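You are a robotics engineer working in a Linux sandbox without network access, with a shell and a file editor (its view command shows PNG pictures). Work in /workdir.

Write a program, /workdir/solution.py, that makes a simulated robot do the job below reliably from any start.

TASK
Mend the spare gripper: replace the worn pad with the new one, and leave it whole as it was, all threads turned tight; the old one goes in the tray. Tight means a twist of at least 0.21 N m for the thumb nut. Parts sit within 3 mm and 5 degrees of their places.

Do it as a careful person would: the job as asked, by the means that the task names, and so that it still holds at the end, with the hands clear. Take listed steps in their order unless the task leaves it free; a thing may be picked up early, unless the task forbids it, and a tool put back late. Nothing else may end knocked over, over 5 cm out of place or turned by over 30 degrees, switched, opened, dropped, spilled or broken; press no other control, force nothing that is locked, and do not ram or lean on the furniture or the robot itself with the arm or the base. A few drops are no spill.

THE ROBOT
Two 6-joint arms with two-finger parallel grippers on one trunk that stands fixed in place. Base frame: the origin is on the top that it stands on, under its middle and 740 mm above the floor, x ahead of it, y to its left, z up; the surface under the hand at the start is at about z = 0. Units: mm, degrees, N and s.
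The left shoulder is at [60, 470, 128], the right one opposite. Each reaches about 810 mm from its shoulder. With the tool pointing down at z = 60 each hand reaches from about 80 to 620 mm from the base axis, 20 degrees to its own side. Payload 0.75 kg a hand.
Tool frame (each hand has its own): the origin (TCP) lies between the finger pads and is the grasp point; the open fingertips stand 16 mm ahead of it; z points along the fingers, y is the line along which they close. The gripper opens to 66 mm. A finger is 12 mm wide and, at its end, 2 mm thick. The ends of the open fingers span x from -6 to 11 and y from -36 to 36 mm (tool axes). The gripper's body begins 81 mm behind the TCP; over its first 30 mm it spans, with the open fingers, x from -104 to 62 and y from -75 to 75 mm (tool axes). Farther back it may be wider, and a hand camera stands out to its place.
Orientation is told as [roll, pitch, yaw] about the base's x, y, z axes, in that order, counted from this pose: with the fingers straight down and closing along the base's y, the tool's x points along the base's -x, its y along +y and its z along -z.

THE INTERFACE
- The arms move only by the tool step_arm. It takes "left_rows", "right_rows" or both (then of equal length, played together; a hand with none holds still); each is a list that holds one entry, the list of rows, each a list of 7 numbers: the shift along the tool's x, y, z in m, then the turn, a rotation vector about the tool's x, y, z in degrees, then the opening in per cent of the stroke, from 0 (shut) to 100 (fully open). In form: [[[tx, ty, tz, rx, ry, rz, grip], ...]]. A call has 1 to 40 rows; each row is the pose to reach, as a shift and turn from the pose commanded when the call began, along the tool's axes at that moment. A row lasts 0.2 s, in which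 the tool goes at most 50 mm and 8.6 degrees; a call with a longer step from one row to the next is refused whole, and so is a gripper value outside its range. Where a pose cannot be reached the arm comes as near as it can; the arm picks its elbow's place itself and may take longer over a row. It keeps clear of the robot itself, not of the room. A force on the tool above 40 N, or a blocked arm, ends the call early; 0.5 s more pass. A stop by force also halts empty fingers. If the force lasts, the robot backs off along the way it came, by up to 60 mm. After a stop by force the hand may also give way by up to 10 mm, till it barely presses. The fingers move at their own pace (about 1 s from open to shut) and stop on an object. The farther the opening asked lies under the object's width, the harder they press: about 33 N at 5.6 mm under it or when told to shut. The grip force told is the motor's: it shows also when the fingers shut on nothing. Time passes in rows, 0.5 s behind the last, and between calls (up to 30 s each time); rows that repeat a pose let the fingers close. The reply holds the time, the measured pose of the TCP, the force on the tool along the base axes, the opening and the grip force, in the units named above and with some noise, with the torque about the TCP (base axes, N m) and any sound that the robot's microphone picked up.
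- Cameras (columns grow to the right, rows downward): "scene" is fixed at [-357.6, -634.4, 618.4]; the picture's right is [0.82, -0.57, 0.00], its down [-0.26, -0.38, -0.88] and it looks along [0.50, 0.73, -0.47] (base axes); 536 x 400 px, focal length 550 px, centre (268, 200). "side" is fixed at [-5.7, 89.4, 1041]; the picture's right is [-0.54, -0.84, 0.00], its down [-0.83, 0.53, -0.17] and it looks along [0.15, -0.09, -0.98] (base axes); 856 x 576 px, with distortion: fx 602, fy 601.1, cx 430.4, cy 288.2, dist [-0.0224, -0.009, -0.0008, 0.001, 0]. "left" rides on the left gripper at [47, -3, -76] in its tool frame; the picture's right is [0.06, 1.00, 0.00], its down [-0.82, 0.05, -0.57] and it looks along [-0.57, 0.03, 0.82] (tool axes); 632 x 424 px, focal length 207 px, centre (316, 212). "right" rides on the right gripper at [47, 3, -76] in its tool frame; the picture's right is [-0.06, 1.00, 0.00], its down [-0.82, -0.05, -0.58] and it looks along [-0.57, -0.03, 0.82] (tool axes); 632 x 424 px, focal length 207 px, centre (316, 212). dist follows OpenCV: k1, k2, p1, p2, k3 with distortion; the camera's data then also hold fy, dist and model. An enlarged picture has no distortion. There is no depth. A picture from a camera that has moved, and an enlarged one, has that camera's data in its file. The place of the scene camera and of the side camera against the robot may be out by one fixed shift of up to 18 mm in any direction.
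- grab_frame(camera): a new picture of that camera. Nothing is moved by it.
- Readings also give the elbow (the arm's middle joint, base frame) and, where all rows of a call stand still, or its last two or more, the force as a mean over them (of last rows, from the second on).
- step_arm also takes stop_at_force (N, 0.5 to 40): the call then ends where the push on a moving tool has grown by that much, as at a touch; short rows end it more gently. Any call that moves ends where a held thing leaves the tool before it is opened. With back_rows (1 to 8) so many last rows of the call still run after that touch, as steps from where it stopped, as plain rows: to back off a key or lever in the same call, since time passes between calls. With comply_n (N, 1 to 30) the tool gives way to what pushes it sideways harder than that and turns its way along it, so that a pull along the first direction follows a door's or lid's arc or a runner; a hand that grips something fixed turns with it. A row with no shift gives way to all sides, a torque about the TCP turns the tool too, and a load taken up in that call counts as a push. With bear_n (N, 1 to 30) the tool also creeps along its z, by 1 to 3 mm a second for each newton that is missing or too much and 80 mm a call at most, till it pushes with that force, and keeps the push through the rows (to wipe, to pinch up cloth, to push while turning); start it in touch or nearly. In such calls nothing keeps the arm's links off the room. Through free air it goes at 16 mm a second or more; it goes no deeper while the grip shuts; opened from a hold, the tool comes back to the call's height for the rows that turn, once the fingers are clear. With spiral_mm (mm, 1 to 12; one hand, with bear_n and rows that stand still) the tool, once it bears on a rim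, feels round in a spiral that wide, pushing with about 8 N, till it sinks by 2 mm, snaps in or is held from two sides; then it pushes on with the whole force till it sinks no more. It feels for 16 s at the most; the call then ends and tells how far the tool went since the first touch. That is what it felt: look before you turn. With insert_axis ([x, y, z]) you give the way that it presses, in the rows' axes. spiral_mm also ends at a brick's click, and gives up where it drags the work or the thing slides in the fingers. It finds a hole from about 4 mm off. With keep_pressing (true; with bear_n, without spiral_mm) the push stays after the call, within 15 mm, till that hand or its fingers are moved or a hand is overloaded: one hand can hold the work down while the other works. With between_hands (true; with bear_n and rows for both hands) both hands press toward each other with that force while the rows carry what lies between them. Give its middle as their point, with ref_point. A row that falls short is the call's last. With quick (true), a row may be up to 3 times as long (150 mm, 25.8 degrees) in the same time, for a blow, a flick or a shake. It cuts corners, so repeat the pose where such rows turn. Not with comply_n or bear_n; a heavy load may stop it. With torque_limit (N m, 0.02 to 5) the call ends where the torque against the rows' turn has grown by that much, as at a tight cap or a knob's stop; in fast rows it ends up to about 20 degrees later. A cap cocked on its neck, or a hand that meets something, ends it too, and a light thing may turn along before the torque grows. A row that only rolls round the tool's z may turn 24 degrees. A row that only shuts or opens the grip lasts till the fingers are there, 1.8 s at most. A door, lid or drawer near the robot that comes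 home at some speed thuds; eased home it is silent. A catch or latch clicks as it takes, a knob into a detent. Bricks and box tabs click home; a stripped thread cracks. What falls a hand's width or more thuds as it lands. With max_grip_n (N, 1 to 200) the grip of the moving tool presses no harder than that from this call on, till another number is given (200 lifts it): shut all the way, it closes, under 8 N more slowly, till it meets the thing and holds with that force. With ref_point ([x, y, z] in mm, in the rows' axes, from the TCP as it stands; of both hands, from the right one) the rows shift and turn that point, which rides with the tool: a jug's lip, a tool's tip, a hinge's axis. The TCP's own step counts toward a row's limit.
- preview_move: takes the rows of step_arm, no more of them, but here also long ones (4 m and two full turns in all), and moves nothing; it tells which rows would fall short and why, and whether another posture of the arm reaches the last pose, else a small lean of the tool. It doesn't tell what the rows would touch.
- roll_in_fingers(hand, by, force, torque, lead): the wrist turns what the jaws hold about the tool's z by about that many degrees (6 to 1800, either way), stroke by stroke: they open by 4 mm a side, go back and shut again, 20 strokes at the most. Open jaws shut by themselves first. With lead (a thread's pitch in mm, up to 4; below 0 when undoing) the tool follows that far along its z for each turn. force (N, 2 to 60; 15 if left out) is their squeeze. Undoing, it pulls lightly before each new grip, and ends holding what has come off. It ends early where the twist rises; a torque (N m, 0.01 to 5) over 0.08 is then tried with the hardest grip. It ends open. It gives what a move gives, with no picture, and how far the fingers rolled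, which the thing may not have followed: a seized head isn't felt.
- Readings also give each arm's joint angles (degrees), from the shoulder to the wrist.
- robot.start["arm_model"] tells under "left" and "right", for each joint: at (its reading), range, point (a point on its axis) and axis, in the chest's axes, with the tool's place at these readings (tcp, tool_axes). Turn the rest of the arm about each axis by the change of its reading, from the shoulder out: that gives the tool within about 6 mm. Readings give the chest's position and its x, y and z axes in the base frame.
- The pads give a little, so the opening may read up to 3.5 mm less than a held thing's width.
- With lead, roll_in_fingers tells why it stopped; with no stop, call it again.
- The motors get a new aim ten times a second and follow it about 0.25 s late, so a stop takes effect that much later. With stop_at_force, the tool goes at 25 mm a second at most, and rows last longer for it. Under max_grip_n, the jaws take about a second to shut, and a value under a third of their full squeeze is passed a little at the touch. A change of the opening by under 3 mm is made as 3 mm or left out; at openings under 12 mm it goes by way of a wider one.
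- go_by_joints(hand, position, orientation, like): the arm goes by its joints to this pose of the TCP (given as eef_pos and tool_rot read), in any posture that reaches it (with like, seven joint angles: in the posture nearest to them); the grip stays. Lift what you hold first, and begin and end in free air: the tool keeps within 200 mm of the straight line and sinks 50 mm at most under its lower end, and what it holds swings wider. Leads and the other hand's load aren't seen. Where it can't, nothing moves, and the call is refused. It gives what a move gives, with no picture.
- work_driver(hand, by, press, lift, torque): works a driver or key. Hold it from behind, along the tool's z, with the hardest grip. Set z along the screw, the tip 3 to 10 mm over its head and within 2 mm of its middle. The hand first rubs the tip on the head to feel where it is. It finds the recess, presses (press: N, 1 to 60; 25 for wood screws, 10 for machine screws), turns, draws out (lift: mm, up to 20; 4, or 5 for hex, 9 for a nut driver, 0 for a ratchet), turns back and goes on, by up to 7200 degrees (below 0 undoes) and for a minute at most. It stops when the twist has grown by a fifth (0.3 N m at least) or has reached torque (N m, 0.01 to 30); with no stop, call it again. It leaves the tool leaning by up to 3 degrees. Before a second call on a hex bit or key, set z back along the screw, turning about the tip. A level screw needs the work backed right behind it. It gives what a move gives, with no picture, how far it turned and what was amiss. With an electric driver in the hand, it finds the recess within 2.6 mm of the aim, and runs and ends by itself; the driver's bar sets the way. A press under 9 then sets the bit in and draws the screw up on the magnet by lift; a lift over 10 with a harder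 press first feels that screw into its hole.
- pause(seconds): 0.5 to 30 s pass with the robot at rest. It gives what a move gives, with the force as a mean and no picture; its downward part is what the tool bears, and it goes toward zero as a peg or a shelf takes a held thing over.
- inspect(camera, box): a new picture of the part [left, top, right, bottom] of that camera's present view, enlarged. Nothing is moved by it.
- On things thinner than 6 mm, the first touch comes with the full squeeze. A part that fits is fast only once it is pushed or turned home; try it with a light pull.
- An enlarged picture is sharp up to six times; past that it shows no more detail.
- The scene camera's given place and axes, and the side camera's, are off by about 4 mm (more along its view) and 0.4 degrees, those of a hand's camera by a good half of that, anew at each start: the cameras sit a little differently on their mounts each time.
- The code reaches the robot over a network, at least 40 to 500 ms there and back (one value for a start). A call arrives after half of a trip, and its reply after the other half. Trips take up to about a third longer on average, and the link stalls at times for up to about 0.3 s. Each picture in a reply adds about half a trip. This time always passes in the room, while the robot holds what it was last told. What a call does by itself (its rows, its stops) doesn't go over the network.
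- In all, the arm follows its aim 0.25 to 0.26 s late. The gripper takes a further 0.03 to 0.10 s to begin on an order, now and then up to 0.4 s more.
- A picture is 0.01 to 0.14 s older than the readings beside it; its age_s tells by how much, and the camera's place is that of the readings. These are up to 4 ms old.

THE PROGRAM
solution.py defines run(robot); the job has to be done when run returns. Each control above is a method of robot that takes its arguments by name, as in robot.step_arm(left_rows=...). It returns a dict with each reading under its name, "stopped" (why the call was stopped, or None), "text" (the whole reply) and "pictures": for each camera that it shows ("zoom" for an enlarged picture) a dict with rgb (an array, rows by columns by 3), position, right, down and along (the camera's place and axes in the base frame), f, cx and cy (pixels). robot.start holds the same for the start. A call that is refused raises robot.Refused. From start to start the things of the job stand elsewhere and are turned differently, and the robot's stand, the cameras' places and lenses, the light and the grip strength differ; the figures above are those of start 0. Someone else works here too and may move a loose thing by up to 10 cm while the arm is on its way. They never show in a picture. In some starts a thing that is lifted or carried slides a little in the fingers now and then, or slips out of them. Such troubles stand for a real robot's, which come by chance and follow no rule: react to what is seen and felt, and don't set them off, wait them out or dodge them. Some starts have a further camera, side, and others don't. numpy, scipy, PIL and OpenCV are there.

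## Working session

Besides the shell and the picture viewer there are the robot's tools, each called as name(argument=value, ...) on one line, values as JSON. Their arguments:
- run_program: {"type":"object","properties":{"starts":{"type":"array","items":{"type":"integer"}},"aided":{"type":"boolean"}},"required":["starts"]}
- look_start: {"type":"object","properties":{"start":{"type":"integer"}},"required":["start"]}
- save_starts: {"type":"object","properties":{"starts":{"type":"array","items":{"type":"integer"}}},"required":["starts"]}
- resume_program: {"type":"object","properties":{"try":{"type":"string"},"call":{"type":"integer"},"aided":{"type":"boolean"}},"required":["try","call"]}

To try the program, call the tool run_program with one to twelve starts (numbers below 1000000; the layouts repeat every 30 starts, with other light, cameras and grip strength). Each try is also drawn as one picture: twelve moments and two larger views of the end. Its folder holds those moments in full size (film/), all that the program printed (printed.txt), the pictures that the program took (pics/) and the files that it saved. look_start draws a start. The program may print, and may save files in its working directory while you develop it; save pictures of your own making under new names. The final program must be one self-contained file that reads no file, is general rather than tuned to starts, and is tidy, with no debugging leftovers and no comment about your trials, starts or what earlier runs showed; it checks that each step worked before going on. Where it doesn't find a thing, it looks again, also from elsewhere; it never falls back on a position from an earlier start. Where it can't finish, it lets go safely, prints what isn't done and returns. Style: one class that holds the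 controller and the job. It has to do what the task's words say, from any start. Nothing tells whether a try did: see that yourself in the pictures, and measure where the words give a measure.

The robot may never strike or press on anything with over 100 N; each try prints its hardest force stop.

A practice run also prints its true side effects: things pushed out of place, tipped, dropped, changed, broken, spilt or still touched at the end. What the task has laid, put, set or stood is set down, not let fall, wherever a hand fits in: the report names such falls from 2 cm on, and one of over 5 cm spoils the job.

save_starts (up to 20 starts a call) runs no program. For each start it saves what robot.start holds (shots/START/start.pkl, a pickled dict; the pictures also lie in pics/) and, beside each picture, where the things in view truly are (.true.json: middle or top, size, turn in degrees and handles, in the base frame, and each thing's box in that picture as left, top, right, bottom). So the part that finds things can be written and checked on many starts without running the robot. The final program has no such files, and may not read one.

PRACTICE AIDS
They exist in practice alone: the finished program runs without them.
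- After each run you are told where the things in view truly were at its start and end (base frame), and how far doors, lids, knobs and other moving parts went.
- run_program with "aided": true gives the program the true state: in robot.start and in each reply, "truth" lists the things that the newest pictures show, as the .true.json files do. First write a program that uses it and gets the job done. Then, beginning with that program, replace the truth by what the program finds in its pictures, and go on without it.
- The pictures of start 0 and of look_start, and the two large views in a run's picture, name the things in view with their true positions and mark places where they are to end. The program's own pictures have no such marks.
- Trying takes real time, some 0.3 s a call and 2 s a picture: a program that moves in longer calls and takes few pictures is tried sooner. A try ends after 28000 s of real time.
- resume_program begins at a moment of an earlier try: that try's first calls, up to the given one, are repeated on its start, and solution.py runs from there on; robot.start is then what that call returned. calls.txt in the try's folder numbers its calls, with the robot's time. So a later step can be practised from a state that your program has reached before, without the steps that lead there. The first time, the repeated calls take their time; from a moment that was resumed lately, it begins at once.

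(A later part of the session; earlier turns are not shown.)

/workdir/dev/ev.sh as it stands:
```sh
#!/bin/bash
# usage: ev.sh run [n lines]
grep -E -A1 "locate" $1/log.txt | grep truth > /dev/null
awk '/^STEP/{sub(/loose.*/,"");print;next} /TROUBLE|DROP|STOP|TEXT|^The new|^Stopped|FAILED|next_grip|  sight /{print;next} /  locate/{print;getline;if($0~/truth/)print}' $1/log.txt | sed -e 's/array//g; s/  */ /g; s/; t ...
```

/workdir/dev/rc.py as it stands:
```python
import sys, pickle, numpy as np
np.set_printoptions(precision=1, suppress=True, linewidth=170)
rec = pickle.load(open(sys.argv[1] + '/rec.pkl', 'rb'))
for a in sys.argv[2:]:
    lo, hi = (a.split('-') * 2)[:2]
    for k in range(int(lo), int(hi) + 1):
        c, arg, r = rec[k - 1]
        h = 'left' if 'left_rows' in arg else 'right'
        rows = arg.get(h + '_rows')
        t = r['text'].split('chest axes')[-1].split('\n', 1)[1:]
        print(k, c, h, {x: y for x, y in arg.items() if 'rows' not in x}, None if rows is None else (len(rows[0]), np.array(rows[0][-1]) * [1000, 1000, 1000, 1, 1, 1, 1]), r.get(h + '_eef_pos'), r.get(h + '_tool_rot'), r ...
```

```bash
cd /workdir; cp dev/final_v5.py solution.py; dev/ev.sh runs/066_start299 200 | cut -c1-220 | head -150
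```

```text
STEP ['worn pad', 'keeper', 'nut'] held {} 
STEP ['worn pad', 'keeper', 'nut'] held {} 
TROUBLE 72 the nut has slipped out of the fingers
STEP ['worn pad', 'keeper'] held {} 
 locate nut [ 447.98 -126.98 12. ] (([ 447.28, -127.25, 14.31]), 'yaw -153.7 tilt 93.7') 24 [0.68, 0.6, 0.6, 0.6] cpu 25 fit 18
 truth nut [442.0, -124.0, 15.0] 109.0 90 mine-true [ 7.97 -1.92 -0.5 ] yaw 7.3 tilt 93.7
STEP ['worn pad', 'keeper'] held {} 
STEP ['worn pad'] held {'right': 'keeper'} 
STEP ['worn pad'] held {} 
TROUBLE 123 the worn pad has slipped out of the fingers
STEP [] held {} 
 locate worn pad [277.58 24.61 81. ] (([277.26, 18.5 , 87.36]), 'yaw -0.6 tilt 0.2') 8 [0.78, 0.77, 0.44, 0.42] cpu 21 fit 25
 truth worn pad [270.0, 16.0, 88.0] -91.0 0 mine-true [ 7.21 -2. 0.34] yaw 0.4 tilt 0.2
STEP [] held {} 
 next_grip worn pad right GRIP 1s yaw 90 tilt 0 None
 sight right worn pad (([277.54, 20.69, 62.29]), 'yaw -0.7 tilt 0.4')
 next_grip worn pad right GRIP 1s yaw 90 tilt 0 None
STEP [] held {'right': 'worn pad'} 
 sight right tray (([ 217.72, -217.16, -3.69]), 'yaw 88.9 tilt 0.0')
DROP worn pad [ 238.88 -249.64 130.54]
TROUBLE 154 the worn pad has slipped (let fall)
STEP [] held {} 
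 locate worn pad [ 196.82 -249.92 25.31] (([ 198.38, -246.18, 17.26]), 'yaw 11.0 tilt 90.0') 27 [0.77, 0.77, 0.76, 0.76] cpu 35 fit 37
 truth worn pad [191.0, -245.0, 21.0] -145.0 90 mine-true [ 6.39 -1.3 0.76] yaw 66.0 tilt 90.0
STEP [] held {} 
 next_grip worn pad right PUSH 8s yaw -90 tilt 88 (([ 235.16, -198.59, 15.25]), 'tilt 90')
 sight right worn pad (([ 223.16, -243.86, 15.68]), 'yaw -108.9 tilt 90.5')
 sight right tray (([ 218.91, -216.59, 1.35]), 'yaw 88.8 tilt 0.0')
STEP [] held {} 
 locate worn pad [ 209.05 -209.93 30.35] (([ 210.78, -204.77, 16.73]), 'yaw 9.7 tilt 90.0') 8 [0.86, 0.86, 0.86, 0.76] cpu 14 fit 47
 truth worn pad [203.0, -203.0, 21.0] 33.0 90 mine-true [ 6.79 -1.89 0.23] yaw -113.3 tilt 90.0
STEP [] held {} 
 next_grip worn pad right GRIP 0s yaw 90 tilt 90 None
 sight right worn pad (([ 235.76, -202.35, 15.07]), 'yaw 89.1 tilt 88.8')
 next_grip worn pad right GRIP 0s yaw 90 tilt 90 None
STEP [] held {'right': 'worn pad'} 
 sight right tray (([ 219.21, -216.48, 1.13]), 'yaw 88.9 tilt 0.0')
 sight right tray (([ 218.82, -216.74, 1.31]), 'yaw 88.8 tilt 0.0')
STEP [] held {} 
 next_grip worn pad right GRIP 0s yaw 90 tilt 90 None
 sight right worn pad (([ 245.37, -216.04, 14.87]), 'yaw 90.7 tilt 89.2')
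 next_grip worn pad right GRIP 0s yaw 90 tilt 90 None
STEP [] held {'right': 'worn pad'} 
 sight right tray (([ 219.15, -216.47, 1.15]), 'yaw 88.9 tilt 0.0')
 TEXT 240 heard: thud
DROP worn pad [ 195.55 -240.72 117.5 ]
TROUBLE 241 the worn pad has slipped (let fall)
STEP [] held {} 
 locate worn pad [ 218.02 -260.29 30.16] (([ 219.12, -257.73, 17.2 ]), 'yaw -76.4 tilt 90.1') 8 [0.87, 0.87, 0.87, 0.77] cpu 14 fit 83
 truth worn pad [212.0, -256.0, 21.0] 25.0 90 mine-true [ 6.11 -1.72 0.69] yaw 168.6 tilt 90.1
STEP [] held {} 
 next_grip worn pad right GRIP 0s yaw 90 tilt 90 None
 sight right worn pad (([ 244.66, -258.34, 16.32]), 'yaw 88.7 tilt 89.7')
 next_grip worn pad right GRIP 0s yaw 90 tilt 90 None
STEP [] held {'right': 'worn pad'} 
 STOP 275 stopped in row 6 (right hand): the force on the tool changed by as much as was asked; the commanded pose now lies on the row's line, as far along as the tool got [-0.5, -0.2, 1.1]
TROUBLE 275 something is in the way of the worn pad
STEP [] held {'right': 'worn pad'} 
STEP [] held {} 
 locate worn pad [131.23 0.76 25. ] None 27 [0.42, 0.41, 0.39, 0.39] cpu 28 fit 127
 truth worn pad [125.0, 4.0, 23.0] 180.0 90 mine-true [ 6.23 -9.74 28. ] yaw 90.0 tilt 0.0
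 locate worn pad [63.48 20.13 25. ] (([133.05, 4.29, 24.96]), 'yaw 168.4 tilt 90.1') 27 [0.55, 0.54, 0.52, 0.51] cpu 33 fit 128
 truth worn pad [125.0, 4.0, 23.0] 180.0 90 mine-true [ 8.05 -0.71 -2.54] yaw -101.6 tilt 90.1
STEP [] held {} 
 next_grip keeper right DRAG 8s yaw 0 tilt 0 (([ 128.14, -134.14, 0. ]), 'tilt 0')
 sight right keeper (([ 113.74, -120.48, -0.04]), 'yaw -90.2 tilt 0.1')
 sight right tray (([173. , 6.81, 1.89]), 'yaw 2.1 tilt 0.0')
 sight right tray (([172.52, 1.99, -0.41]), 'yaw -0.5 tilt 0.1')
STEP [] held {} 
 locate keeper [ 132.98 -121.99 5. ] (([ 131.93, -129.1 , 4.68]), 'yaw -90.3 tilt 0.2') 23 [0.8, 0.8, 0.8, 0.8] cpu 25 fit 135
 truth keeper [126.0, -128.0, 5.0] 180.0 0 mine-true [ 5.93 -1.1 -0.32] yaw -0.3 tilt 0.2
STEP [] held {} 
 next_grip worn pad right PUSH 7s yaw 120 tilt 90 (([141.17, 59.42, 26.99]), 'tilt 90')
 sight right worn pad (([128.19, 28.11, 24.75]), 'yaw 130.1 tilt 90.0')
 sight right tray (([173.25, 1.74, 0.67]), 'yaw 0.0 tilt 0.2')
STEP [] held {} 
 locate worn pad [134.8 17.97 29.52] (([135.82, 22.44, 17.06]), 'yaw 146.4 tilt 90.1') 27 [0.53, 0.48, 0.48, 0.48] cpu 35 fit 144
 truth worn pad [128.0, 25.0, 23.0] 180.0 90 mine-true [ 7.79 -1.55 -1.44] yaw -123.6 tilt 90.1
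STEP [] held {} 
 next_grip worn pad right GRIP 8s yaw 90 tilt 90 None
 sight right worn pad (([135.94, -2.69, 15.55]), 'yaw -62.0 tilt 90.0')
 next_grip worn pad right GRIP 8s yaw 90 tilt 90 None
 STOP 371 stopped in row 9 (right hand): the force on the tool changed by as much as was asked; the commanded pose now lies on the row's line, as far along as the tool got [-0.7, -1.8, 0.4]
TROUBLE 371 the fingers met something on their way to the worn pad
STEP [] held {} 
 next_grip worn pad right GRIP 8s yaw -90 tilt 90 None
 sight right worn pad (([134.6 , 1.81, 18.91]), 'yaw -94.0 tilt 90.0')
 next_grip worn pad right GRIP 8s yaw -90 tilt 90 None
 STOP 382 stopped in row 12 (right hand): the force on the tool changed by as much as was asked; the commanded pose now lies on the row's line, as far along as the tool got [-0.3, -1.5, -0.7
TROUBLE 382 the fingers met something on their way to the worn pad
STEP [] held {} 
 next_grip worn pad left GRIP 8s yaw 90 tilt 90 None
 sight left worn pad (([134.13, 4.71, 20.98]), 'yaw -102.0 tilt 90.1')
 next_grip worn pad left GRIP 7s yaw -90 tilt 90 None
STEP [] held {} 
 next_grip worn pad left GRIP 7s yaw -90 tilt 90 None
 sight left worn pad (([131.72, 2.49, 32.36]), 'yaw -2.8 tilt 115.0')
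 next_grip worn pad left PUSH 1s yaw -7 tilt 115 (([164.39, -30.18, 32.36]), 'tilt 115')
STEP [] held {} 
 next_grip worn pad left PUSH 1s yaw -7 tilt 115 (([164.39, -30.18, 32.36]), 'tilt 115')
 sight left worn pad (([137.3 , 3.34, 10.6 ]), 'yaw -106.5 tilt 90.0')
 next_grip worn pad left GRIP 6s yaw 90 tilt 90 None
STEP [] held {} 
 next_grip worn pad left GRIP 6s yaw 90 tilt 90 None
 sight left worn pad None
 next_grip worn pad left GRIP 6s yaw 90 tilt 90 None
 STOP 401 stopped in row 9 (left hand): the force on the tool changed by as much as was asked; the commanded pose now lies on the row's line, as far along as the tool got [-0.3, -0.6, 1.7]
TROUBLE 401 the fingers met something on their way to the worn pad
STEP [] held {} 
 next_grip worn pad left GRIP 6s yaw -90 tilt 90 None
 sight left worn pad (([128.19, 1.12, 33.04]), 'yaw -1.2 tilt 115.0')
 next_grip worn pad left GRIP 0s yaw 90 tilt 120 None
TROUBLE 412 the fingers did not close on the worn pad
STEP [] held {} 
 next_grip worn pad right GRIP 0s yaw 90 tilt 135 None
 sight right worn pad (([127.26, 3.59, 33.47]), 'yaw -5.5 tilt 114.9')
 next_grip worn pad right GRIP 0s yaw -90 tilt 135 None
STEP [] held {} 
 next_grip worn pad right GRIP 0s yaw -90 tilt 135 None
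 sight right worn pad (([131.2 , 48.39, 29.86]), 'yaw -179.1 tilt 115.0')
 next_grip worn pad left GRIP 0s yaw 90 tilt 120 None
STEP [] held {} 
 next_grip worn pad left GRIP 0s yaw 90 tilt 120 None
 sight left worn pad (([130.16, 5.9 , 10.03]), 'yaw -1.0 tilt 90.0')
 next_grip worn pad left GRIP 5s yaw 90 tilt 60 (([140. , 142.37, 1.39]), 'tilt 10')
STEP [] held {} 
 next_grip worn pad left GRIP 5s yaw 90 tilt 60 (([140. , 142.37, 1.39]), 'tilt 10')
 sight left worn pad None
 next_grip worn pad left GRIP 5s yaw 90 tilt 60 (([140. , 142.37, 1.39]), 'tilt 10')
FAILED too long
Stopped: too long
```

View /workdir/runs/066_start299/film.png

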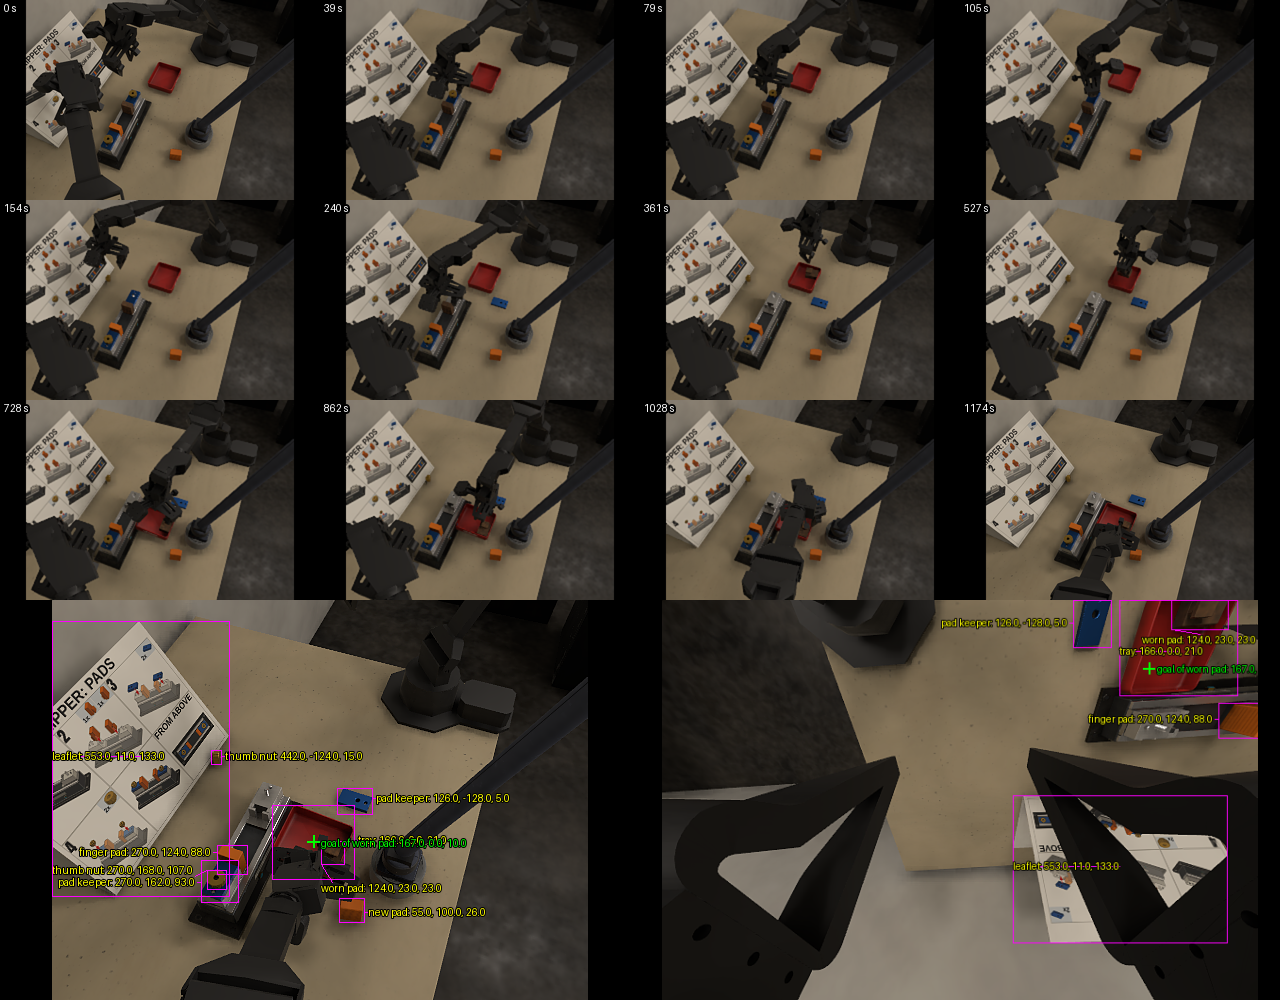

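```bash
cd /workdir; python dev/rc.py runs/066_start299 255-277 | cut -c1-230; python dev/rc.py runs/066_start299 190-200 | cut -c1-230; grep -n "laid" -r src | cut -c1-200; ls runs/066_start299/pics | sed -n 1,400p | awk -F_ '$1>=250 && $1<=280' | tr '\n' ' '
```

```text
255 inspect right {'camera': 'right', 'box': [211, 72, 372, 180]} None None None None None None 
256 step_arm right {} (27, array([   7.4,  -22.9,   76.3,   -0. ,    0.6, -151.5,  100. ])) [198.5, -254.0, 86.9] [0.6, -1.9, 151.7] [1.0, -0.2, -0.4] 65.7 None 
257 step_arm right {} (10, array([  0.6,   4.2,  13.4,   0.1,   0. , -27.9, 100. ])) [195.8, -258.3, 72.7] [-0.5, -2.1, -179.9] [-1.1, 1.2, 1.7] 65.7 None 
258 grab_frame right {'camera': 'right'} None None None None None None 
259 inspect right {'camera': 'right', 'box': [204, 45, 431, 197]} None None None None None None 
260 step_arm right {} (2, array([ 3.3, -1.6, -0.2,  0.2, -0.1, -0. , 84.8])) [196.8, -259.2, 71.4] [-0.4, -2.2, -179.9] [-1.4, -0.5, -0.7] 55.5 None 
261 step_arm right {'stop_at_force': 15} (4, array([-1. ,  3.2,  9.6, -0.6, -0.3,  0.7, 84.8])) [198.1, -258.9, 64.9] [-0.2, -2.5, 179.6] [0.8, 1.2, 1.4] 55.5 None 
262 step_arm right {'stop_at_force': 15} (13, array([ 0.9, -0.9, 36.9, -0.1,  0.2, -0.2, 84.8])) [198.5, -258.2, 27.6] [-0.2, -2.4, 179.8] [0.0, -0.2, 0.6] 55.5 None 
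263 step_arm right {} (4, array([ 2. , -2. , -3.4,  0.2, -0. , -0.2, 84.8])) [196.9, -259.3, 27.5] [0.1, -2.8, 179.7] [-2.0, -0.7, -0.5] 55.5 None 
264 step_arm right {} (2, array([ 0.7,  0.3,  0.2, -0.1,  0.2,  0.7, 84.8])) [198.4, -260.1, 27.4] [0.5, -2.4, 179.3] [-0.7, -1.2, -0.9] 55.5 None 
265 step_arm right {} (2, array([0., 0., 0., 0., 0., 0., 0.])) [198.8, -260.0, 27.7] [0.5, -2.4, 179.4] [-0.4, -0.9, -0.3] 41.8 None 
266 step_arm right {'stop_at_force': 25} (12, array([ -0.9,  -1.6, -43.6,   0.6,   0.2,  -0.5,   0. ])) [197.5, -260.2, 66.5] [0.8, -2.9, 179.6] [0.4, 0.1, -3.4] 41.8 None 
267 inspect right {'camera': 'right', 'box': [158, 43, 470, 253]} None None None None None None 
268 step_arm right {} (30, array([ -40.6, -117.3,   -4. ,   -6.8,    0.9,  156.9,    0. ])) [161.1, -143.1, 76.2] [0.9, 6.9, 23.3] [0.0, -1.1, -0.8] 41.8 None 
269 step_arm right {} (25, array([ -8.2,  87. ,  -4.5, -13.4,   0.4, 111.4,   0. ])) [139.3, -60.7, 79.9] [-0.6, 7.3, -89.5] [1.5, -1.7, -2.0] 41.8 None 
270 grab_frame right {'camera': 'right'} None None None None None None 
271 step_arm right {} (11, array([-157.3,  -33.1,  -22.3,    7.3,    1.2,  -44.8,    0. ])) [103.6, -216.1, 80.8] [-0.9, 9.7, -44.1] [-0.5, 2.2, -1.7] 41.8 None 
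272 grab_frame right {'camera': 'right'} None None None None None None 
273 inspect right {'camera': 'right', 'box': [150, 40, 482, 264]} None None None None None None 
274 step_arm right {} (8, array([-8.8,  3.5, 54. ,  0.1,  0.2,  0.7,  0. ])) [105.1, -210.4, 32.0] [-0.2, 10.4, -44.5] [-0.2, 1.1, 5.8] 41.8 None 
275 step_arm right {'stop_at_force': 15} (7, array([-3.4, -1.6, 11.4,  0.4, -0.2,  0.3,  0. ])) [105.1, -210.4, 26.7] [-0.6, 10.5, -45.1] [-0.5, -0.2, 1.1] 41.8 stopped in row 6 (right hand): the force on the tool changed by as mu
276 step_arm right {} (2, array([0., 0., 0., 0., 0., 0., 0.])) [104.1, -212.1, 27.1] [-1.2, 10.3, -45.0] [-0.9, 1.0, 0.3] 41.8 None 
277 step_arm right {} (13, array([  9.3,  -1.3, -47.1,   0.3,   0.1,  -0.2,   0. ])) [103.2, -215.3, 69.0] [-2.3, 9.7, -44.6] [0.3, -0.4, -3.1] 41.8 None 
190 inspect right {'camera': 'right', 'box': [215, 68, 376, 176]} None None None None None None 
191 step_arm right {} (28, array([   8. ,  -21.8,   75.9,   -0.2,    0.8, -154.7,  100. ])) [191.5, -204.9, 90.9] [0.6, -1.6, 154.5] [0.2, 0.0, 0.5] 65.7 None 
192 step_arm right {} (11, array([  1.2,   4.4,  15.1,  -0. ,   0. , -31.6, 100. ])) [188.7, -208.8, 73.5] [-0.2, -1.8, -173.7] [0.0, 0.4, 0.2] 65.7 None 
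193 grab_frame right {'camera': 'right'} None None None None None None 
194 inspect right {'camera': 'right', 'box': [203, 48, 427, 198]} None None None None None None 
195 step_arm right {} (2, array([ 4.3, -2.8, -1.1,  0.7, -0.8, -0.2, 84.8])) [190.5, -207.5, 71.7] [-0.4, -2.7, -173.1] [-1.0, -1.2, -0.1] 55.9 None 
196 step_arm right {'stop_at_force': 15} (4, array([-2.1,  4. , 10.4, -0.5, -0.6,  0.3, 84.8])) [190.5, -208.6, 65.2] [-0.6, -3.0, -173.2] [-0.5, 0.4, 0.6] 55.9 None 
197 step_arm right {'stop_at_force': 15} (13, array([-0. , -1.5, 36.9, -0.1,  0.2,  0.7, 84.8])) [189.8, -207.8, 29.4] [-0.2, -3.0, -173.9] [-0.1, -0.9, 0.7] 55.9 None 
198 step_arm right {} (2, array([ 2.8,  1.2, -2.4,  0.3,  0.3, -0.6, 84.8])) [190.2, -209.1, 28.7] [-0.1, -3.0, -173.5] [0.7, 0.7, 0.2] 55.9 None 
199 step_arm right {} (2, array([-1.2, -0.3,  0.8, -0. ,  0.1,  0.1, 84.8])) [190.2, -209.2, 28.6] [-0.1, -3.0, -173.5] [-0.1, 0.5, -1.1] 55.9 None 
200 step_arm right {} (2, array([-0.1,  0.3,  0.7,  0. ,  0. ,  0. , 84.8])) [190.8, -209.5, 27.8] [-0.2, -2.7, -173.4] [0.8, 1.2, -0.1] 55.9 None 
src/c_arm.py:35:        self.on_rig, self.loose, self.held, self.laid = ["worn pad", "keeper", "nut"], {}, {}, set()
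src/f_job.py:45:        self.laid.discard(name)
src/f_job.py:86:        self.laid.add(name)
src/f_job.py:463:        elif "worn pad" not in self.laid:       # it has fallen into the tray, and is still to be set down there
src/f_job.py:508:        return (["the worn pad is not set down in the tray"] * (not self.binned() or "worn pad" not in self.laid)
258_right.json 258_right.png 259_zoom.json 259_zoom.png 260_right.json 260_right.png 262_right.json 262_right.png 263_zoom.json 263_zoom.png 275_zoom.json 275_zoom.png 277_right.json 277_right.png 278_zoom.json 278_zoom.png 
```

```bash
cd /workdir; cat src/f_job.py
```

```text
    # ------------------------------------------------------------ handling

    def grip(self, hand, name, T, hold):
        """Line the fingers up just clear of the part that was seen at T, then go down and grip it."""
        goal = T @ hold
        self.opening[hand] = self.widest(name, goal, *finger_gap(name, hold) + np.array([16, 12, 8]))
        back = (inv(goal) @ self.tool(hand))[2, 3] + 2
        clear = max(apply(inv(hold), points_on(PARTS[name]["shape"]))[:, 2].min() - TIP[2] - 9, back + 3)
        self.move(hand, goal @ pose((0, 0, back)), 10)
        for stop, side, height in ((goal @ pose((0, 0, clear)), 1.5, 4), (goal, 0.9, 1.2)):
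            if not self.follow(hand, self.way_to(hand, stop, 5), stop_at_force=15)[0]:
                self.settle(hand, stop, side=side, height=height)
            elif np.linalg.norm(gap(goal, self.tool(hand))[:3]) > 3:
                raise Trouble(f"the fingers met something on their way to the {name}")
        self.close_on(hand, name, finger_gap(name, hold))
        self.carry(hand, name, T)

    def pick_up(self, hand):
        """Lift the gripped part clear of where it was; it may slide in the fingers on the way."""
        (name, in_hand), start = self.held[hand], self.tool(hand)
        for _ in range(3):
            short = 40 + (start @ in_hand - self.tool(hand) @ self.held[hand][1])[2, 3]
            if short > 7 and self.follow(hand, self.way_up(hand, short), stop_at_force=25)[0]:
                self.set_fingers(hand, 0)
                self.follow(hand, self.way_to(hand, start, 5), stop_at_force=15)
                self.release(hand)
                raise Trouble(f"the {name} is stuck")
            if short <= 7 or not self.sight_held(hand):
                return

    def close_on(self, hand, name, width):
        if not width - 4.5 < self.set_fingers(hand, 0) < width + 2:
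            raise Trouble(f"the fingers did not close on the {name}")

    def carry(self, hand, name, T):
        """Count the part that was gripped at T as held; the fingers have centred it and set it square."""
        in_hand = inv(self.tool(hand)) @ T
        across, grip = in_hand[1, :3], apply(in_hand, PARTS[name]["grip"])
        across = across * ((1, 1, 0) if name == "nut" else np.abs(across) > 0.7)
        turn = np.degrees(np.cross(in_hand[:3, :3] @ across, (0, 1, 0)))
        in_hand = twist(np.r_[0, -grip[1], 0, turn], grip) @ in_hand
        self.held[hand], self.sure, self.balked, self.tries = (name, in_hand), True, False, 0
        self.loose.pop(name, None)
        self.laid.discard(name)
        self.on_rig = [other for other in self.on_rig if other != name]

    def way_up(self, hand, height):
        """The path straight up, or back along the fingers where the robot's own body is in the way."""
        T, row = self.tool(hand), [float(-height / 1000 * k) for k in self.down(hand)] + [0, 0, 0, 100]
        if tilt_of(T) < 170 and "body" in self.call("preview_move", **{hand + "_rows": [[row]]})["text"]:
            return self.way_to(hand, T @ pose((0, 0, -height)), 6)
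        over = self.aloft(hand, T, T[2, 3] + height)
        return self.way_to(hand, raised(T, height) if over is None else over, 6)

    def lift(self, hand, height):
        self.run_free(hand, self.way_up(hand, height))

    def release(self, hand):
        name, in_hand = self.held.pop(hand)
        self.set_fingers(hand, finger_gap(name, inv(in_hand)) + 14)

    def hover(self, hand, T, height):
        """Carry the held part to above a pose."""
        goal = T @ inv(self.held[hand][1])
        over = self.aloft(hand, goal, goal[2, 3] + height)
        self.travel(hand, raised(goal, height) if over is None else over)

    def set_down(self, hand, T):
        """From above it, set the held part down at a pose."""
        name, sure = self.held[hand][0], self.sight_held(hand)
        goal, opening = T @ inv(self.held[hand][1]), self.now[hand + "_opening"]
        room = clearance(apply(goal, hand_points(opening)), self.obstacles())
        if room < -2 or not clears_table(raised(goal, 5), opening):
            raise Trouble(f"the {name} has slid in the fingers")
        self.move(hand, raised(goal, 12 if sure else 35), 12)
        self.lower(hand, goal, 3.5)
        early = self.tool(hand)[2, 3] > goal[2, 3] + 8
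        if sure and early and not self.balked:      # if it touches early again, it sits otherwise than it looks
            self.balked = True
            self.free &= np.linalg.norm((GROUND - middle_of(name, T))[:, :2], axis=1) > 25
            raise Trouble(f"something is in the way of the {name}")
        if sure and not early and (tilt_of(T) < 1 or name == "worn pad"):
            self.loose[name] = T
        self.release(hand)
        self.laid.add(name)
        self.lift(hand, 50)

    def park(self, hand, T=None):
        """Set the held part down on the table, at T if that is still bare."""
        name, in_hand = self.held[hand]
        as_held = (self.tool(hand) @ in_hand)[:3, :3]
        for _ in range(3):
            for _, rest, turn in self.stances(name, inv(in_hand))[:6] + [(0, as_held, as_held)]:
                T = self.placing(hand, name, inv(in_hand), rest, turn) if T is None else T
            if T is None:
                break
            self.hover(hand, T, 65)
            self.review(self.with_load(self.look(hand)))
            if clearance(apply(T @ inv(in_hand), self.bulk(hand)), self.obstacles()) > 3:
                return self.set_down(hand, T)
            T = None
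        raise Trouble(f"there is no room on the table for the {name}")

    def fetch(self, name):
        """Go to a loose part and, if it is still there, pick it up or bring it into a better position for that."""
        if name == "nut" and self.on_stud(self.loose[name]):
            self.rise = np.clip(self.loose.pop(name)[2, 3] - PARTS[name]["seat"][2], 0, THREAD)
            self.on_rig.append(name)
            return self.undo_nut(self.main)
        known, (how, hand, hold, place) = self.loose[name], self.next_move(name)
        planned, stand = known @ hold, known @ hold @ pose((0, 0, -STANDOFF))
        self.opening[hand] = self.widest(name, stand, STROKE, 56, 46, 36, 24)
        with self.attempt(hand, planned):
            self.travel(hand, stand)
        self.visits += 1
        if not self.sight(hand, name):
            if self.visits < 3:
                return
            self.loose[name] = known    # it keeps being found here, but shows badly from this side
        T, chosen = self.loose[name], hand
        if how != "grip" and np.linalg.norm(gap(T, known)) < 8:
            place = T @ inv(known) @ place
        else:
            how, chosen, hold, place = self.next_move(name)
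        if chosen != hand or self.off_stand(hand, T @ hold) > 25:
            if self.visits > 3:
                self.vain.append((hand, planned))
            return
        self.visits = 0
        if how != "grip":
            return self.slide(hand, name, how, T @ hold, place @ hold)
        with self.attempt(hand, T @ hold):
            self.grip(hand, name, T, hold)
        self.pick_up(hand)
        if place is not None:
            self.park(hand, place)

    def slide(self, hand, name, how, start, end):
        """Push a part along with the shut fingers, or press them on it and drag it."""
        in_tray = self.in_tray(middle_of(name, self.loose.pop(name)))
        self.vain.append((hand, start))
        self.set_fingers(hand, 0)
        self.move(hand, start @ pose((0, 0, -15)), 8)
        self.follow(hand, self.way_to(hand, raised(start, 2 * (how == "drag")), 4), stop_at_force=15)
        if self.tool(hand)[2, 3] > start[2, 3] + 8:
            raise Trouble(f"the fingers met something on their way to the {name}")
        if how == "drag":
            self.sink(hand, start[2, 3] - 10, 4)
            end = at_height(end, self.tool(hand)[2, 3])
            self.follow(hand, self.way_to(hand, end, 5), bear_n=5, insert_axis=self.down(hand))
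        else:
            self.follow(hand, self.way_to(hand, end, 5), stop_at_force=20)
        self.lift(hand, 45)
        if in_tray:
            self.opening[hand] = STROKE
            self.sight_tray(hand)

    def on_stud(self, T):
        x, y, z = apply(inv(self.rig) @ T, (0, 0, 0)) - PARTS["nut"]["seat"]
        return np.hypot(x, y) < 4 and abs(z) < THREAD + 4 and tilt_of(T) < 10 and "keeper" in self.on_rig

    def search(self, name):
        """Look for a thing, first round the hand that moved last, then over the spare gripper and the whole table."""
        here, jaw, tried = self.tool(self.active)[:3, 3], apply(self.rig, JAW_MIDDLE), []
        near = [(hand, place + (0, -40 * side, 0), 90 * side, 230) for side in (1, -1)
                for hand, place in ((self.active, here), (self.main, jaw))]
        far = [(hand, T[:3, 3], yaw_of(T), T[2, 3])
               for pair in zip(*OUTLOOKS.values()) for hand, T in zip(HANDS, pair)]
        for hand, *outlook in near + far:
            if hand not in self.held:
                self.opening[hand] = STROKE
            if not self.go_to(hand, self.over(hand, *outlook)):
                continue
            view = self.with_load(self.look(hand))
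            if name == "tray" and self.note(name, [view]):
                return
            for place, _ in self.traces(view, name, 0.5) if name != "tray" else ():
                if all(np.linalg.norm(place - other) > 35 for other in tried):
                    tried.append(place)
                    if self.locate(hand, name, place):
                        return
        self.loose.pop("tray", None)    # if that has moved, a part in it cannot be made out
        raise Trouble(f"the {name} was not found")

    def go_to(self, hand, goal):
        """Bring the hand to a pose, if there is one and a way to it; tells whether that worked."""
        path = None if goal is None else self.route(hand, goal)
        return path is not None and not (len(path) > 1 and self.follow(hand, path)[0])

    def go_home(self, hand):
        self.travel(hand, OUTLOOKS[hand][0])

    def visit_rig(self, hand, place):
        """Bring the tool to a pose in the spare gripper's frame; returns that frame as seen now, and the view."""
        self.travel(hand, self.rig @ place)
        rig, views = self.sight_rig(hand)
        self.gauge_joints(views[-1], rig)
        view = self.posed(views[-1])
        return view["tool"] @ inv(views[-1]["tool"]) @ rig, view

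    # ------------------------------------------------------------ the nut

    def wind(self, hand, angle):
        """Roll the wrist to an angle from the middle of its range."""
        self.roll(hand, angle - self.aim[hand][5] * self.roll_sign(hand))

    def nut_pose(self, rig):
        return raised(rig @ pose(PARTS["nut"]["seat"]), self.rise)

    def reach_nut(self, hand):
        """Put the open fingers round the nut on its stud; returns the spare gripper's frame."""
        hold = self.nut_pose(np.eye(4)) @ grasp("nut")
        self.opening[hand] = 44
        rig, _ = self.visit_rig(hand, raised(hold, 25))
        self.settle(hand, raised(rig @ hold, 22), side=2, height=4, lean=1.5)
        self.move(hand, rig @ hold, 5)
        return rig

    def grip_nut(self, hand, rig, angle):
        """Grip the nut on its stud afresh, with the wrist at an angle."""
        self.set_fingers(hand, 42)
        self.wind(hand, angle)
        self.settle(hand, self.nut_pose(rig) @ grasp("nut", yaw_of(inv(rig) @ self.tool(hand))), side=1.5)
        self.close_on(hand, "nut", 30)

    def turn_nut(self, hand, by, step, **options):
        """Turn the gripped nut, clockwise for more than 0; returns why the turn was stopped, or None."""
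        before = self.angles(hand)[5]
        stopped = self.roll(hand, by, step, **options)
        turns = (self.angles(hand)[5] - before) * self.roll_sign(hand) / 360
        self.rise = min(self.rise - turns * PITCH, THREAD)
        return stopped

    def comes_free(self, hand):
        """Pull lightly on what is gripped, and tell whether it follows."""
        aim, T = self.aim[hand], self.tool(hand)
        self.follow(hand, self.way_to(hand, raised(T, 4), 4))
        if self.bearing(hand) > -5 and self.tool(hand)[2, 3] > T[2, 3] + 1:
            return True
        self.play(hand, [aim])
        return False

    def undo_nut(self, hand):
        self.visit_rig(hand, downward((-20, 20, 200), 50))
        rig = self.reach_nut(hand)
        for _ in range(14):
            self.grip_nut(hand, rig, SWEEP / 2)
            in_hand = inv(self.tool(hand)) @ self.nut_pose(rig)
            self.turn_nut(hand, -SWEEP, 24)
            if self.rise > THREAD - 2 and self.comes_free(hand):
                self.carry(hand, "nut", self.tool(hand) @ in_hand)
                return self.lift(hand, 30)
        raise Trouble("the nut does not come off")

    def start_nut(self, hand):
        """Set the held nut on the stud, and turn it until the thread holds it."""
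        self.travel(hand, self.rig @ downward((0, 0, 150), 90))
        self.wind(hand, -SWEEP / 2)
        in_hand = self.held[hand][1]
        self.held[hand] = "nut", in_hand @ level((0, 0, 0), -yaw_of(inv(self.rig) @ self.tool(hand) @ in_hand))
        goal = self.line_up(hand)
        self.sink(hand, goal[2, 3] + THREAD - 4, 6)
        if self.tool(hand)[2, 3] < goal[2, 3] + THREAD - 4:
            raise Trouble("the nut has missed the stud")
        self.rise = THREAD
        if self.turn_nut(hand, SWEEP, 12, torque_limit=0.15) or self.comes_free(hand):
            self.wind(hand, -SWEEP / 2)
            raise Trouble("the nut has not taken the thread")
        self.release(hand)
        self.on_rig.append("nut")
        self.lift(hand, 25)

    def tighten_nut(self, hand):
        rig, drags, jams = self.reach_nut(hand), [], 0
        for _ in range(12):
            self.grip_nut(hand, rig, -SWEEP / 2)
            if not self.turn_nut(hand, SWEEP, 12, torque_limit=0.12):
                drags.append(self.now[hand + "_moment"][2])
            elif self.rise > 2.5:
                jams += 1
            elif (torque := self.twist_home(hand, rig, np.clip(np.median(drags or [0]), 0.08, 0.2))) > TIGHT:
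                self.set_fingers(hand, 44)
                self.lift(hand, 30)
                self.rise = 0.0
                self.check_seat(hand, "nut")
                self.torque = torque
                return
            self.rise = max(self.rise, 0)
            if jams > 2:
                break
        self.on_rig.remove("nut")
        raise Trouble("the nut does not run down and get tight")

    def twist_home(self, hand, rig, drag):
        """Turn the nut on in small steps; returns the twist that it has taken, less the wrist's own drag."""
        self.grip_nut(hand, rig, -SWEEP / 4)
        twists = [-drag]
        for _ in range(16):
            self.turn_nut(hand, 2.5, 2.5)
            twists.append(self.now[hand + "_moment"][2] - drag)
            if np.mean(twists[-2:]) > FIRM:
                return np.mean(twists[-2:])
        return np.median(twists[-5:])

    # ------------------------------------------------------------ the other steps

    def survey(self):
        """Look the table over, and gauge the cameras and arms on the way."""
        views = []
        for hand in HANDS:
            self.go_home(hand)
            self.gain[hand] *= white_balance(self.look(hand))
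        for hand in ("right", "left"):
            for k, outlook in enumerate(OUTLOOKS[hand]):
                sighted = any(sighting[0] == hand for sighting in self.sightings)
                if k > 2 and sighted and hand in self.gauged:
                    break
                self.travel(hand, outlook)
                if hand not in self.gauged:
                    self.gauge_camera(hand)
                views.append(self.look(hand))
                rig = self.find_rig(views[-1]) if hand in self.gauged else None
                if rig is not None:
                    self.gauge_joints(views[-1], rig)
        if len({sighting[0] for sighting in self.sightings}) < 2:
            raise Trouble("the spare gripper was not found")
        self.main = self.nearest(self.rig[:3, 3])
        views = [self.posed(view) for view in views]
        self.free = np.any([on_ground(view, colour_mask(view, "table"), GROUND) for view in views], axis=0)
        self.leaflet = self.find_leaflet(views)
        for name in ("tray", "new pad"):
            self.note(name, views)

    def take_off(self, name):
        """Lift the keeper or a pad off the jaw."""
        seat = pose(PARTS[name]["seat"])
        grips = [(hand, hold) for hand, hold in self.grips(name, self.rig @ seat, 0.5) if abs(hold[0, 1]) > 0.9]
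        if not grips:
            raise Trouble(f"the {name} is out of reach")
        hand, hold = min(grips, key=lambda grip: (not self.suits(grip[0], name, grip[1]), grip[0] != self.main))
        self.opening[hand] = finger_gap(name, hold) + 16
        rig, _ = self.visit_rig(hand, seat @ hold @ pose((0, 0, -37)))
        self.grip(hand, name, rig @ seat, hold)
        self.pick_up(hand)

    def sight_tray(self, hand):
        """Look at the tray from above."""
        for y, yaw, height in ((-5, 90, 190), (10, 90, 240), (5, -90, 190), (-5, 90, 190)):
            if "tray" not in self.loose:
                self.search("tray")
            before = self.loose["tray"][:3, 3]
            if self.go_to(hand, self.over(hand, before + (0, y, 0), yaw, height)) and self.sight(hand, "tray"):
                if np.linalg.norm(self.loose["tray"][:3, 3] - before) < 45:
                    return
        raise Trouble("the tray is not to be seen")

    def discard(self, hand):
        """Set the held worn pad down in the tray."""
        T = None
        if "tray" not in self.loose or self.suits(hand, "worn pad", inv(self.held[hand][1])):
            self.sight_tray(hand)
            T = self.tray_place(hand, inv(self.held[hand][1]))
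        if T is None:
            return self.park(hand)
        self.hover(hand, T, 60)
        self.set_down(hand, T)
        self.check_tray(hand)

    def in_tray(self, place):
        return "tray" in self.loose and (np.abs(apply(inv(self.loose["tray"]), place)) < (56, 46, 45)).all()

    def binned(self):
        return "worn pad" in self.loose and self.in_tray(middle_of("worn pad", self.loose["worn pad"]))

    def check_tray(self, hand):
        """Look whether the worn pad is in the tray."""
        self.opening[hand] = STROKE
        self.sight_tray(hand)
        if not any(self.in_tray(place) for place, _ in self.traces(self.look(hand), "worn pad", 0.5)):
            self.loose.pop("worn pad", None)
            raise Trouble("the worn pad does not show in the tray")

    def line_up(self, hand):
        """Bring the held part just above its place on the jaw; returns the tool's pose with the part at its seat."""
        name, in_hand = self.held[hand]
        part, seat = PARTS[name], pose(PARTS[name]["seat"])
        rig, _ = self.visit_rig(hand, raised(seat, part["entry"] + 12) @ inv(in_hand))
        if not self.sight_held(hand) or not self.suits(hand, name, inv(self.held[hand][1])):
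            raise Trouble(f"the {name} has slid in the fingers")
        in_hand = self.held[hand][1]
        goal = rig @ seat @ inv(in_hand)
        self.move(hand, raised(goal, part["entry"] + 4), 4)
        self.settle(hand, raised(goal, part["entry"] + 4), apply(in_hand, part["nose"]), side=0.45, height=2)
        return goal

    def put_on(self, hand):
        """Slide the held pad or keeper down to its seat."""
        name = self.held[hand][0]
        goal = self.line_up(hand)
        inside = goal[2, 3] + PARTS[name]["entry"] - 4
        self.sink(hand, inside, 8, goal, apply(self.held[hand][1], PARTS[name]["nose"]))
        caught = self.tool(hand)[2, 3] > inside + 1
        if caught:
            self.send(hand, np.zeros((5, 6)), self.aim[hand], bear_n=8, spiral_mm=3, insert_axis=self.down(hand))
        if self.tool(hand)[2, 3] < inside + 2:
            self.lower(hand, goal, 7)
        if self.tool(hand)[2, 3] > goal[2, 3] + 5:
            raise Trouble(f"the {name} does not go down to its seat")
        self.release(hand)
        if caught:      # only the free arm shows where the spiral has left its aim
            self.take_up(hand)
        self.on_rig.append(name)
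        self.lift(hand, 40)
        self.check_seat(hand, name)

    def check_seat(self, hand, name):
        """Look whether the part that was put on last is at its seat; if not, it has to be found anew."""
        for hand, place in ((hand, inv(self.rig) @ self.tool(hand)), (self.main, downward((10, 30, 160), 90))):
            with suppress(Trouble):
                rig, view = self.visit_rig(hand, place)
                if self.at_seat(view, rig, name):
                    return
        self.on_rig.remove(name)
        raise Trouble(f"the {name} is not at its seat")

    # ------------------------------------------------------------ the job

    def step(self):
        """Do what the state of the work asks for next; returns whether the job is done."""
        stripped = "worn pad" not in self.on_rig
        missing = [name for name in ("new pad", "keeper", "nut") if name not in self.on_rig]
        lost = [name for name in reversed(PARTS) if name not in self.on_rig and name not in self.loose]
        in_way = [name for name, T in self.loose.items() if middle_of(name, T)[2] > 50
                  or name not in ("tray", "worn pad") and self.in_tray(middle_of(name, T))]
        if self.free is None:
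            self.survey()
        elif self.held:
            (hand, (name, in_hand)), = self.held.items()
            self.tries += 1
            if self.tries % 4 == 0:     # after three failures with one grasp, the part is put down and taken afresh
                self.park(hand)
            elif name == "worn pad":
                self.discard(hand)
            elif not (stripped and name == missing[0] and self.sure and self.suits(hand, name, inv(in_hand))):
                self.park(hand)
            elif name == "nut":
                self.start_nut(hand)
            else:
                self.put_on(hand)
        elif lost:
            self.search(lost[0])
        elif in_way:
            self.fetch(max(in_way, key=lambda name: middle_of(name, self.loose[name])[2]))
        elif not stripped:
            self.undo_nut(self.main) if "nut" in self.on_rig else self.take_off(self.on_rig[-1])
        elif not self.binned():
            self.fetch("worn pad")
        elif missing:
            self.fetch(missing[0])
        elif self.torque < TIGHT:
            self.tighten_nut(self.main)
        elif "worn pad" not in self.laid:       # it has fallen into the tray, and is still to be set down there
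            self.fetch("worn pad")
        else:
            self.check_tray(self.nearest(self.loose["tray"][:3, 3]))
            return True
        return False

    def recover(self):
        """After a step has failed: find out whether the hand still holds its part, and get it clear."""
        hand = self.active
        if hand in self.held:
            self.set_fingers(hand, 0)
        elif self.opening[hand] < STROKE:
            self.set_fingers(hand, min(max(self.now[hand + "_opening"] + 12, self.opening[hand]), STROKE))
        if self.tool(hand)[2, 3] < 180:
            self.lift(hand, 45)

    def work(self):
        troubles, upset = [], False
        for _ in range(150):
            try:
                if upset:
                    upset = False
                    self.recover()
                if self.step():
                    return
            except Trouble as trouble:
                troubles, upset = troubles + [str(trouble)], True
                if len(troubles) > 30 or troubles[-8:].count(troubles[-1]) == 8 and "slipped" not in troubles[-1]:
                    raise
                print(f"Trying again: {trouble}.")
        raise Trouble("too many steps were needed")

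    def let_go(self, hand):
        """Set down what the hand still holds: on a bare spot, or else on whatever is under it."""
        with suppress(Trouble):
            self.recover()
            if hand in self.held:
                self.park(hand)
        if hand in self.held:
            self.lower(hand, at_height(self.tool(hand), 20), 3.5)
            self.release(hand)
            self.lift(hand, 50)

    def undone(self):
        return (["the worn pad is not set down in the tray"] * (not self.binned() or "worn pad" not in self.laid)
                + [f"the {name} is not on the jaw" for name in ("new pad", "keeper", "nut") if name not in self.on_rig]
                + ["the nut has not been tightened"] * (self.torque < TIGHT))

    def run(self):
        try:
            self.work()
            print(f"The new pad is in, the nut is tight ({self.torque:.2f} N m) and the worn pad is in the tray.")
        except Trouble as trouble:
            with suppress(Trouble):
                self.let_go(next(iter(self.held), self.active))
            print(f"Stopped, because {trouble}. Not done: {'; '.join(self.undone()) or 'the last check'}.")
        for hand in HANDS:
            with suppress(Trouble):
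                self.go_home(hand)
```

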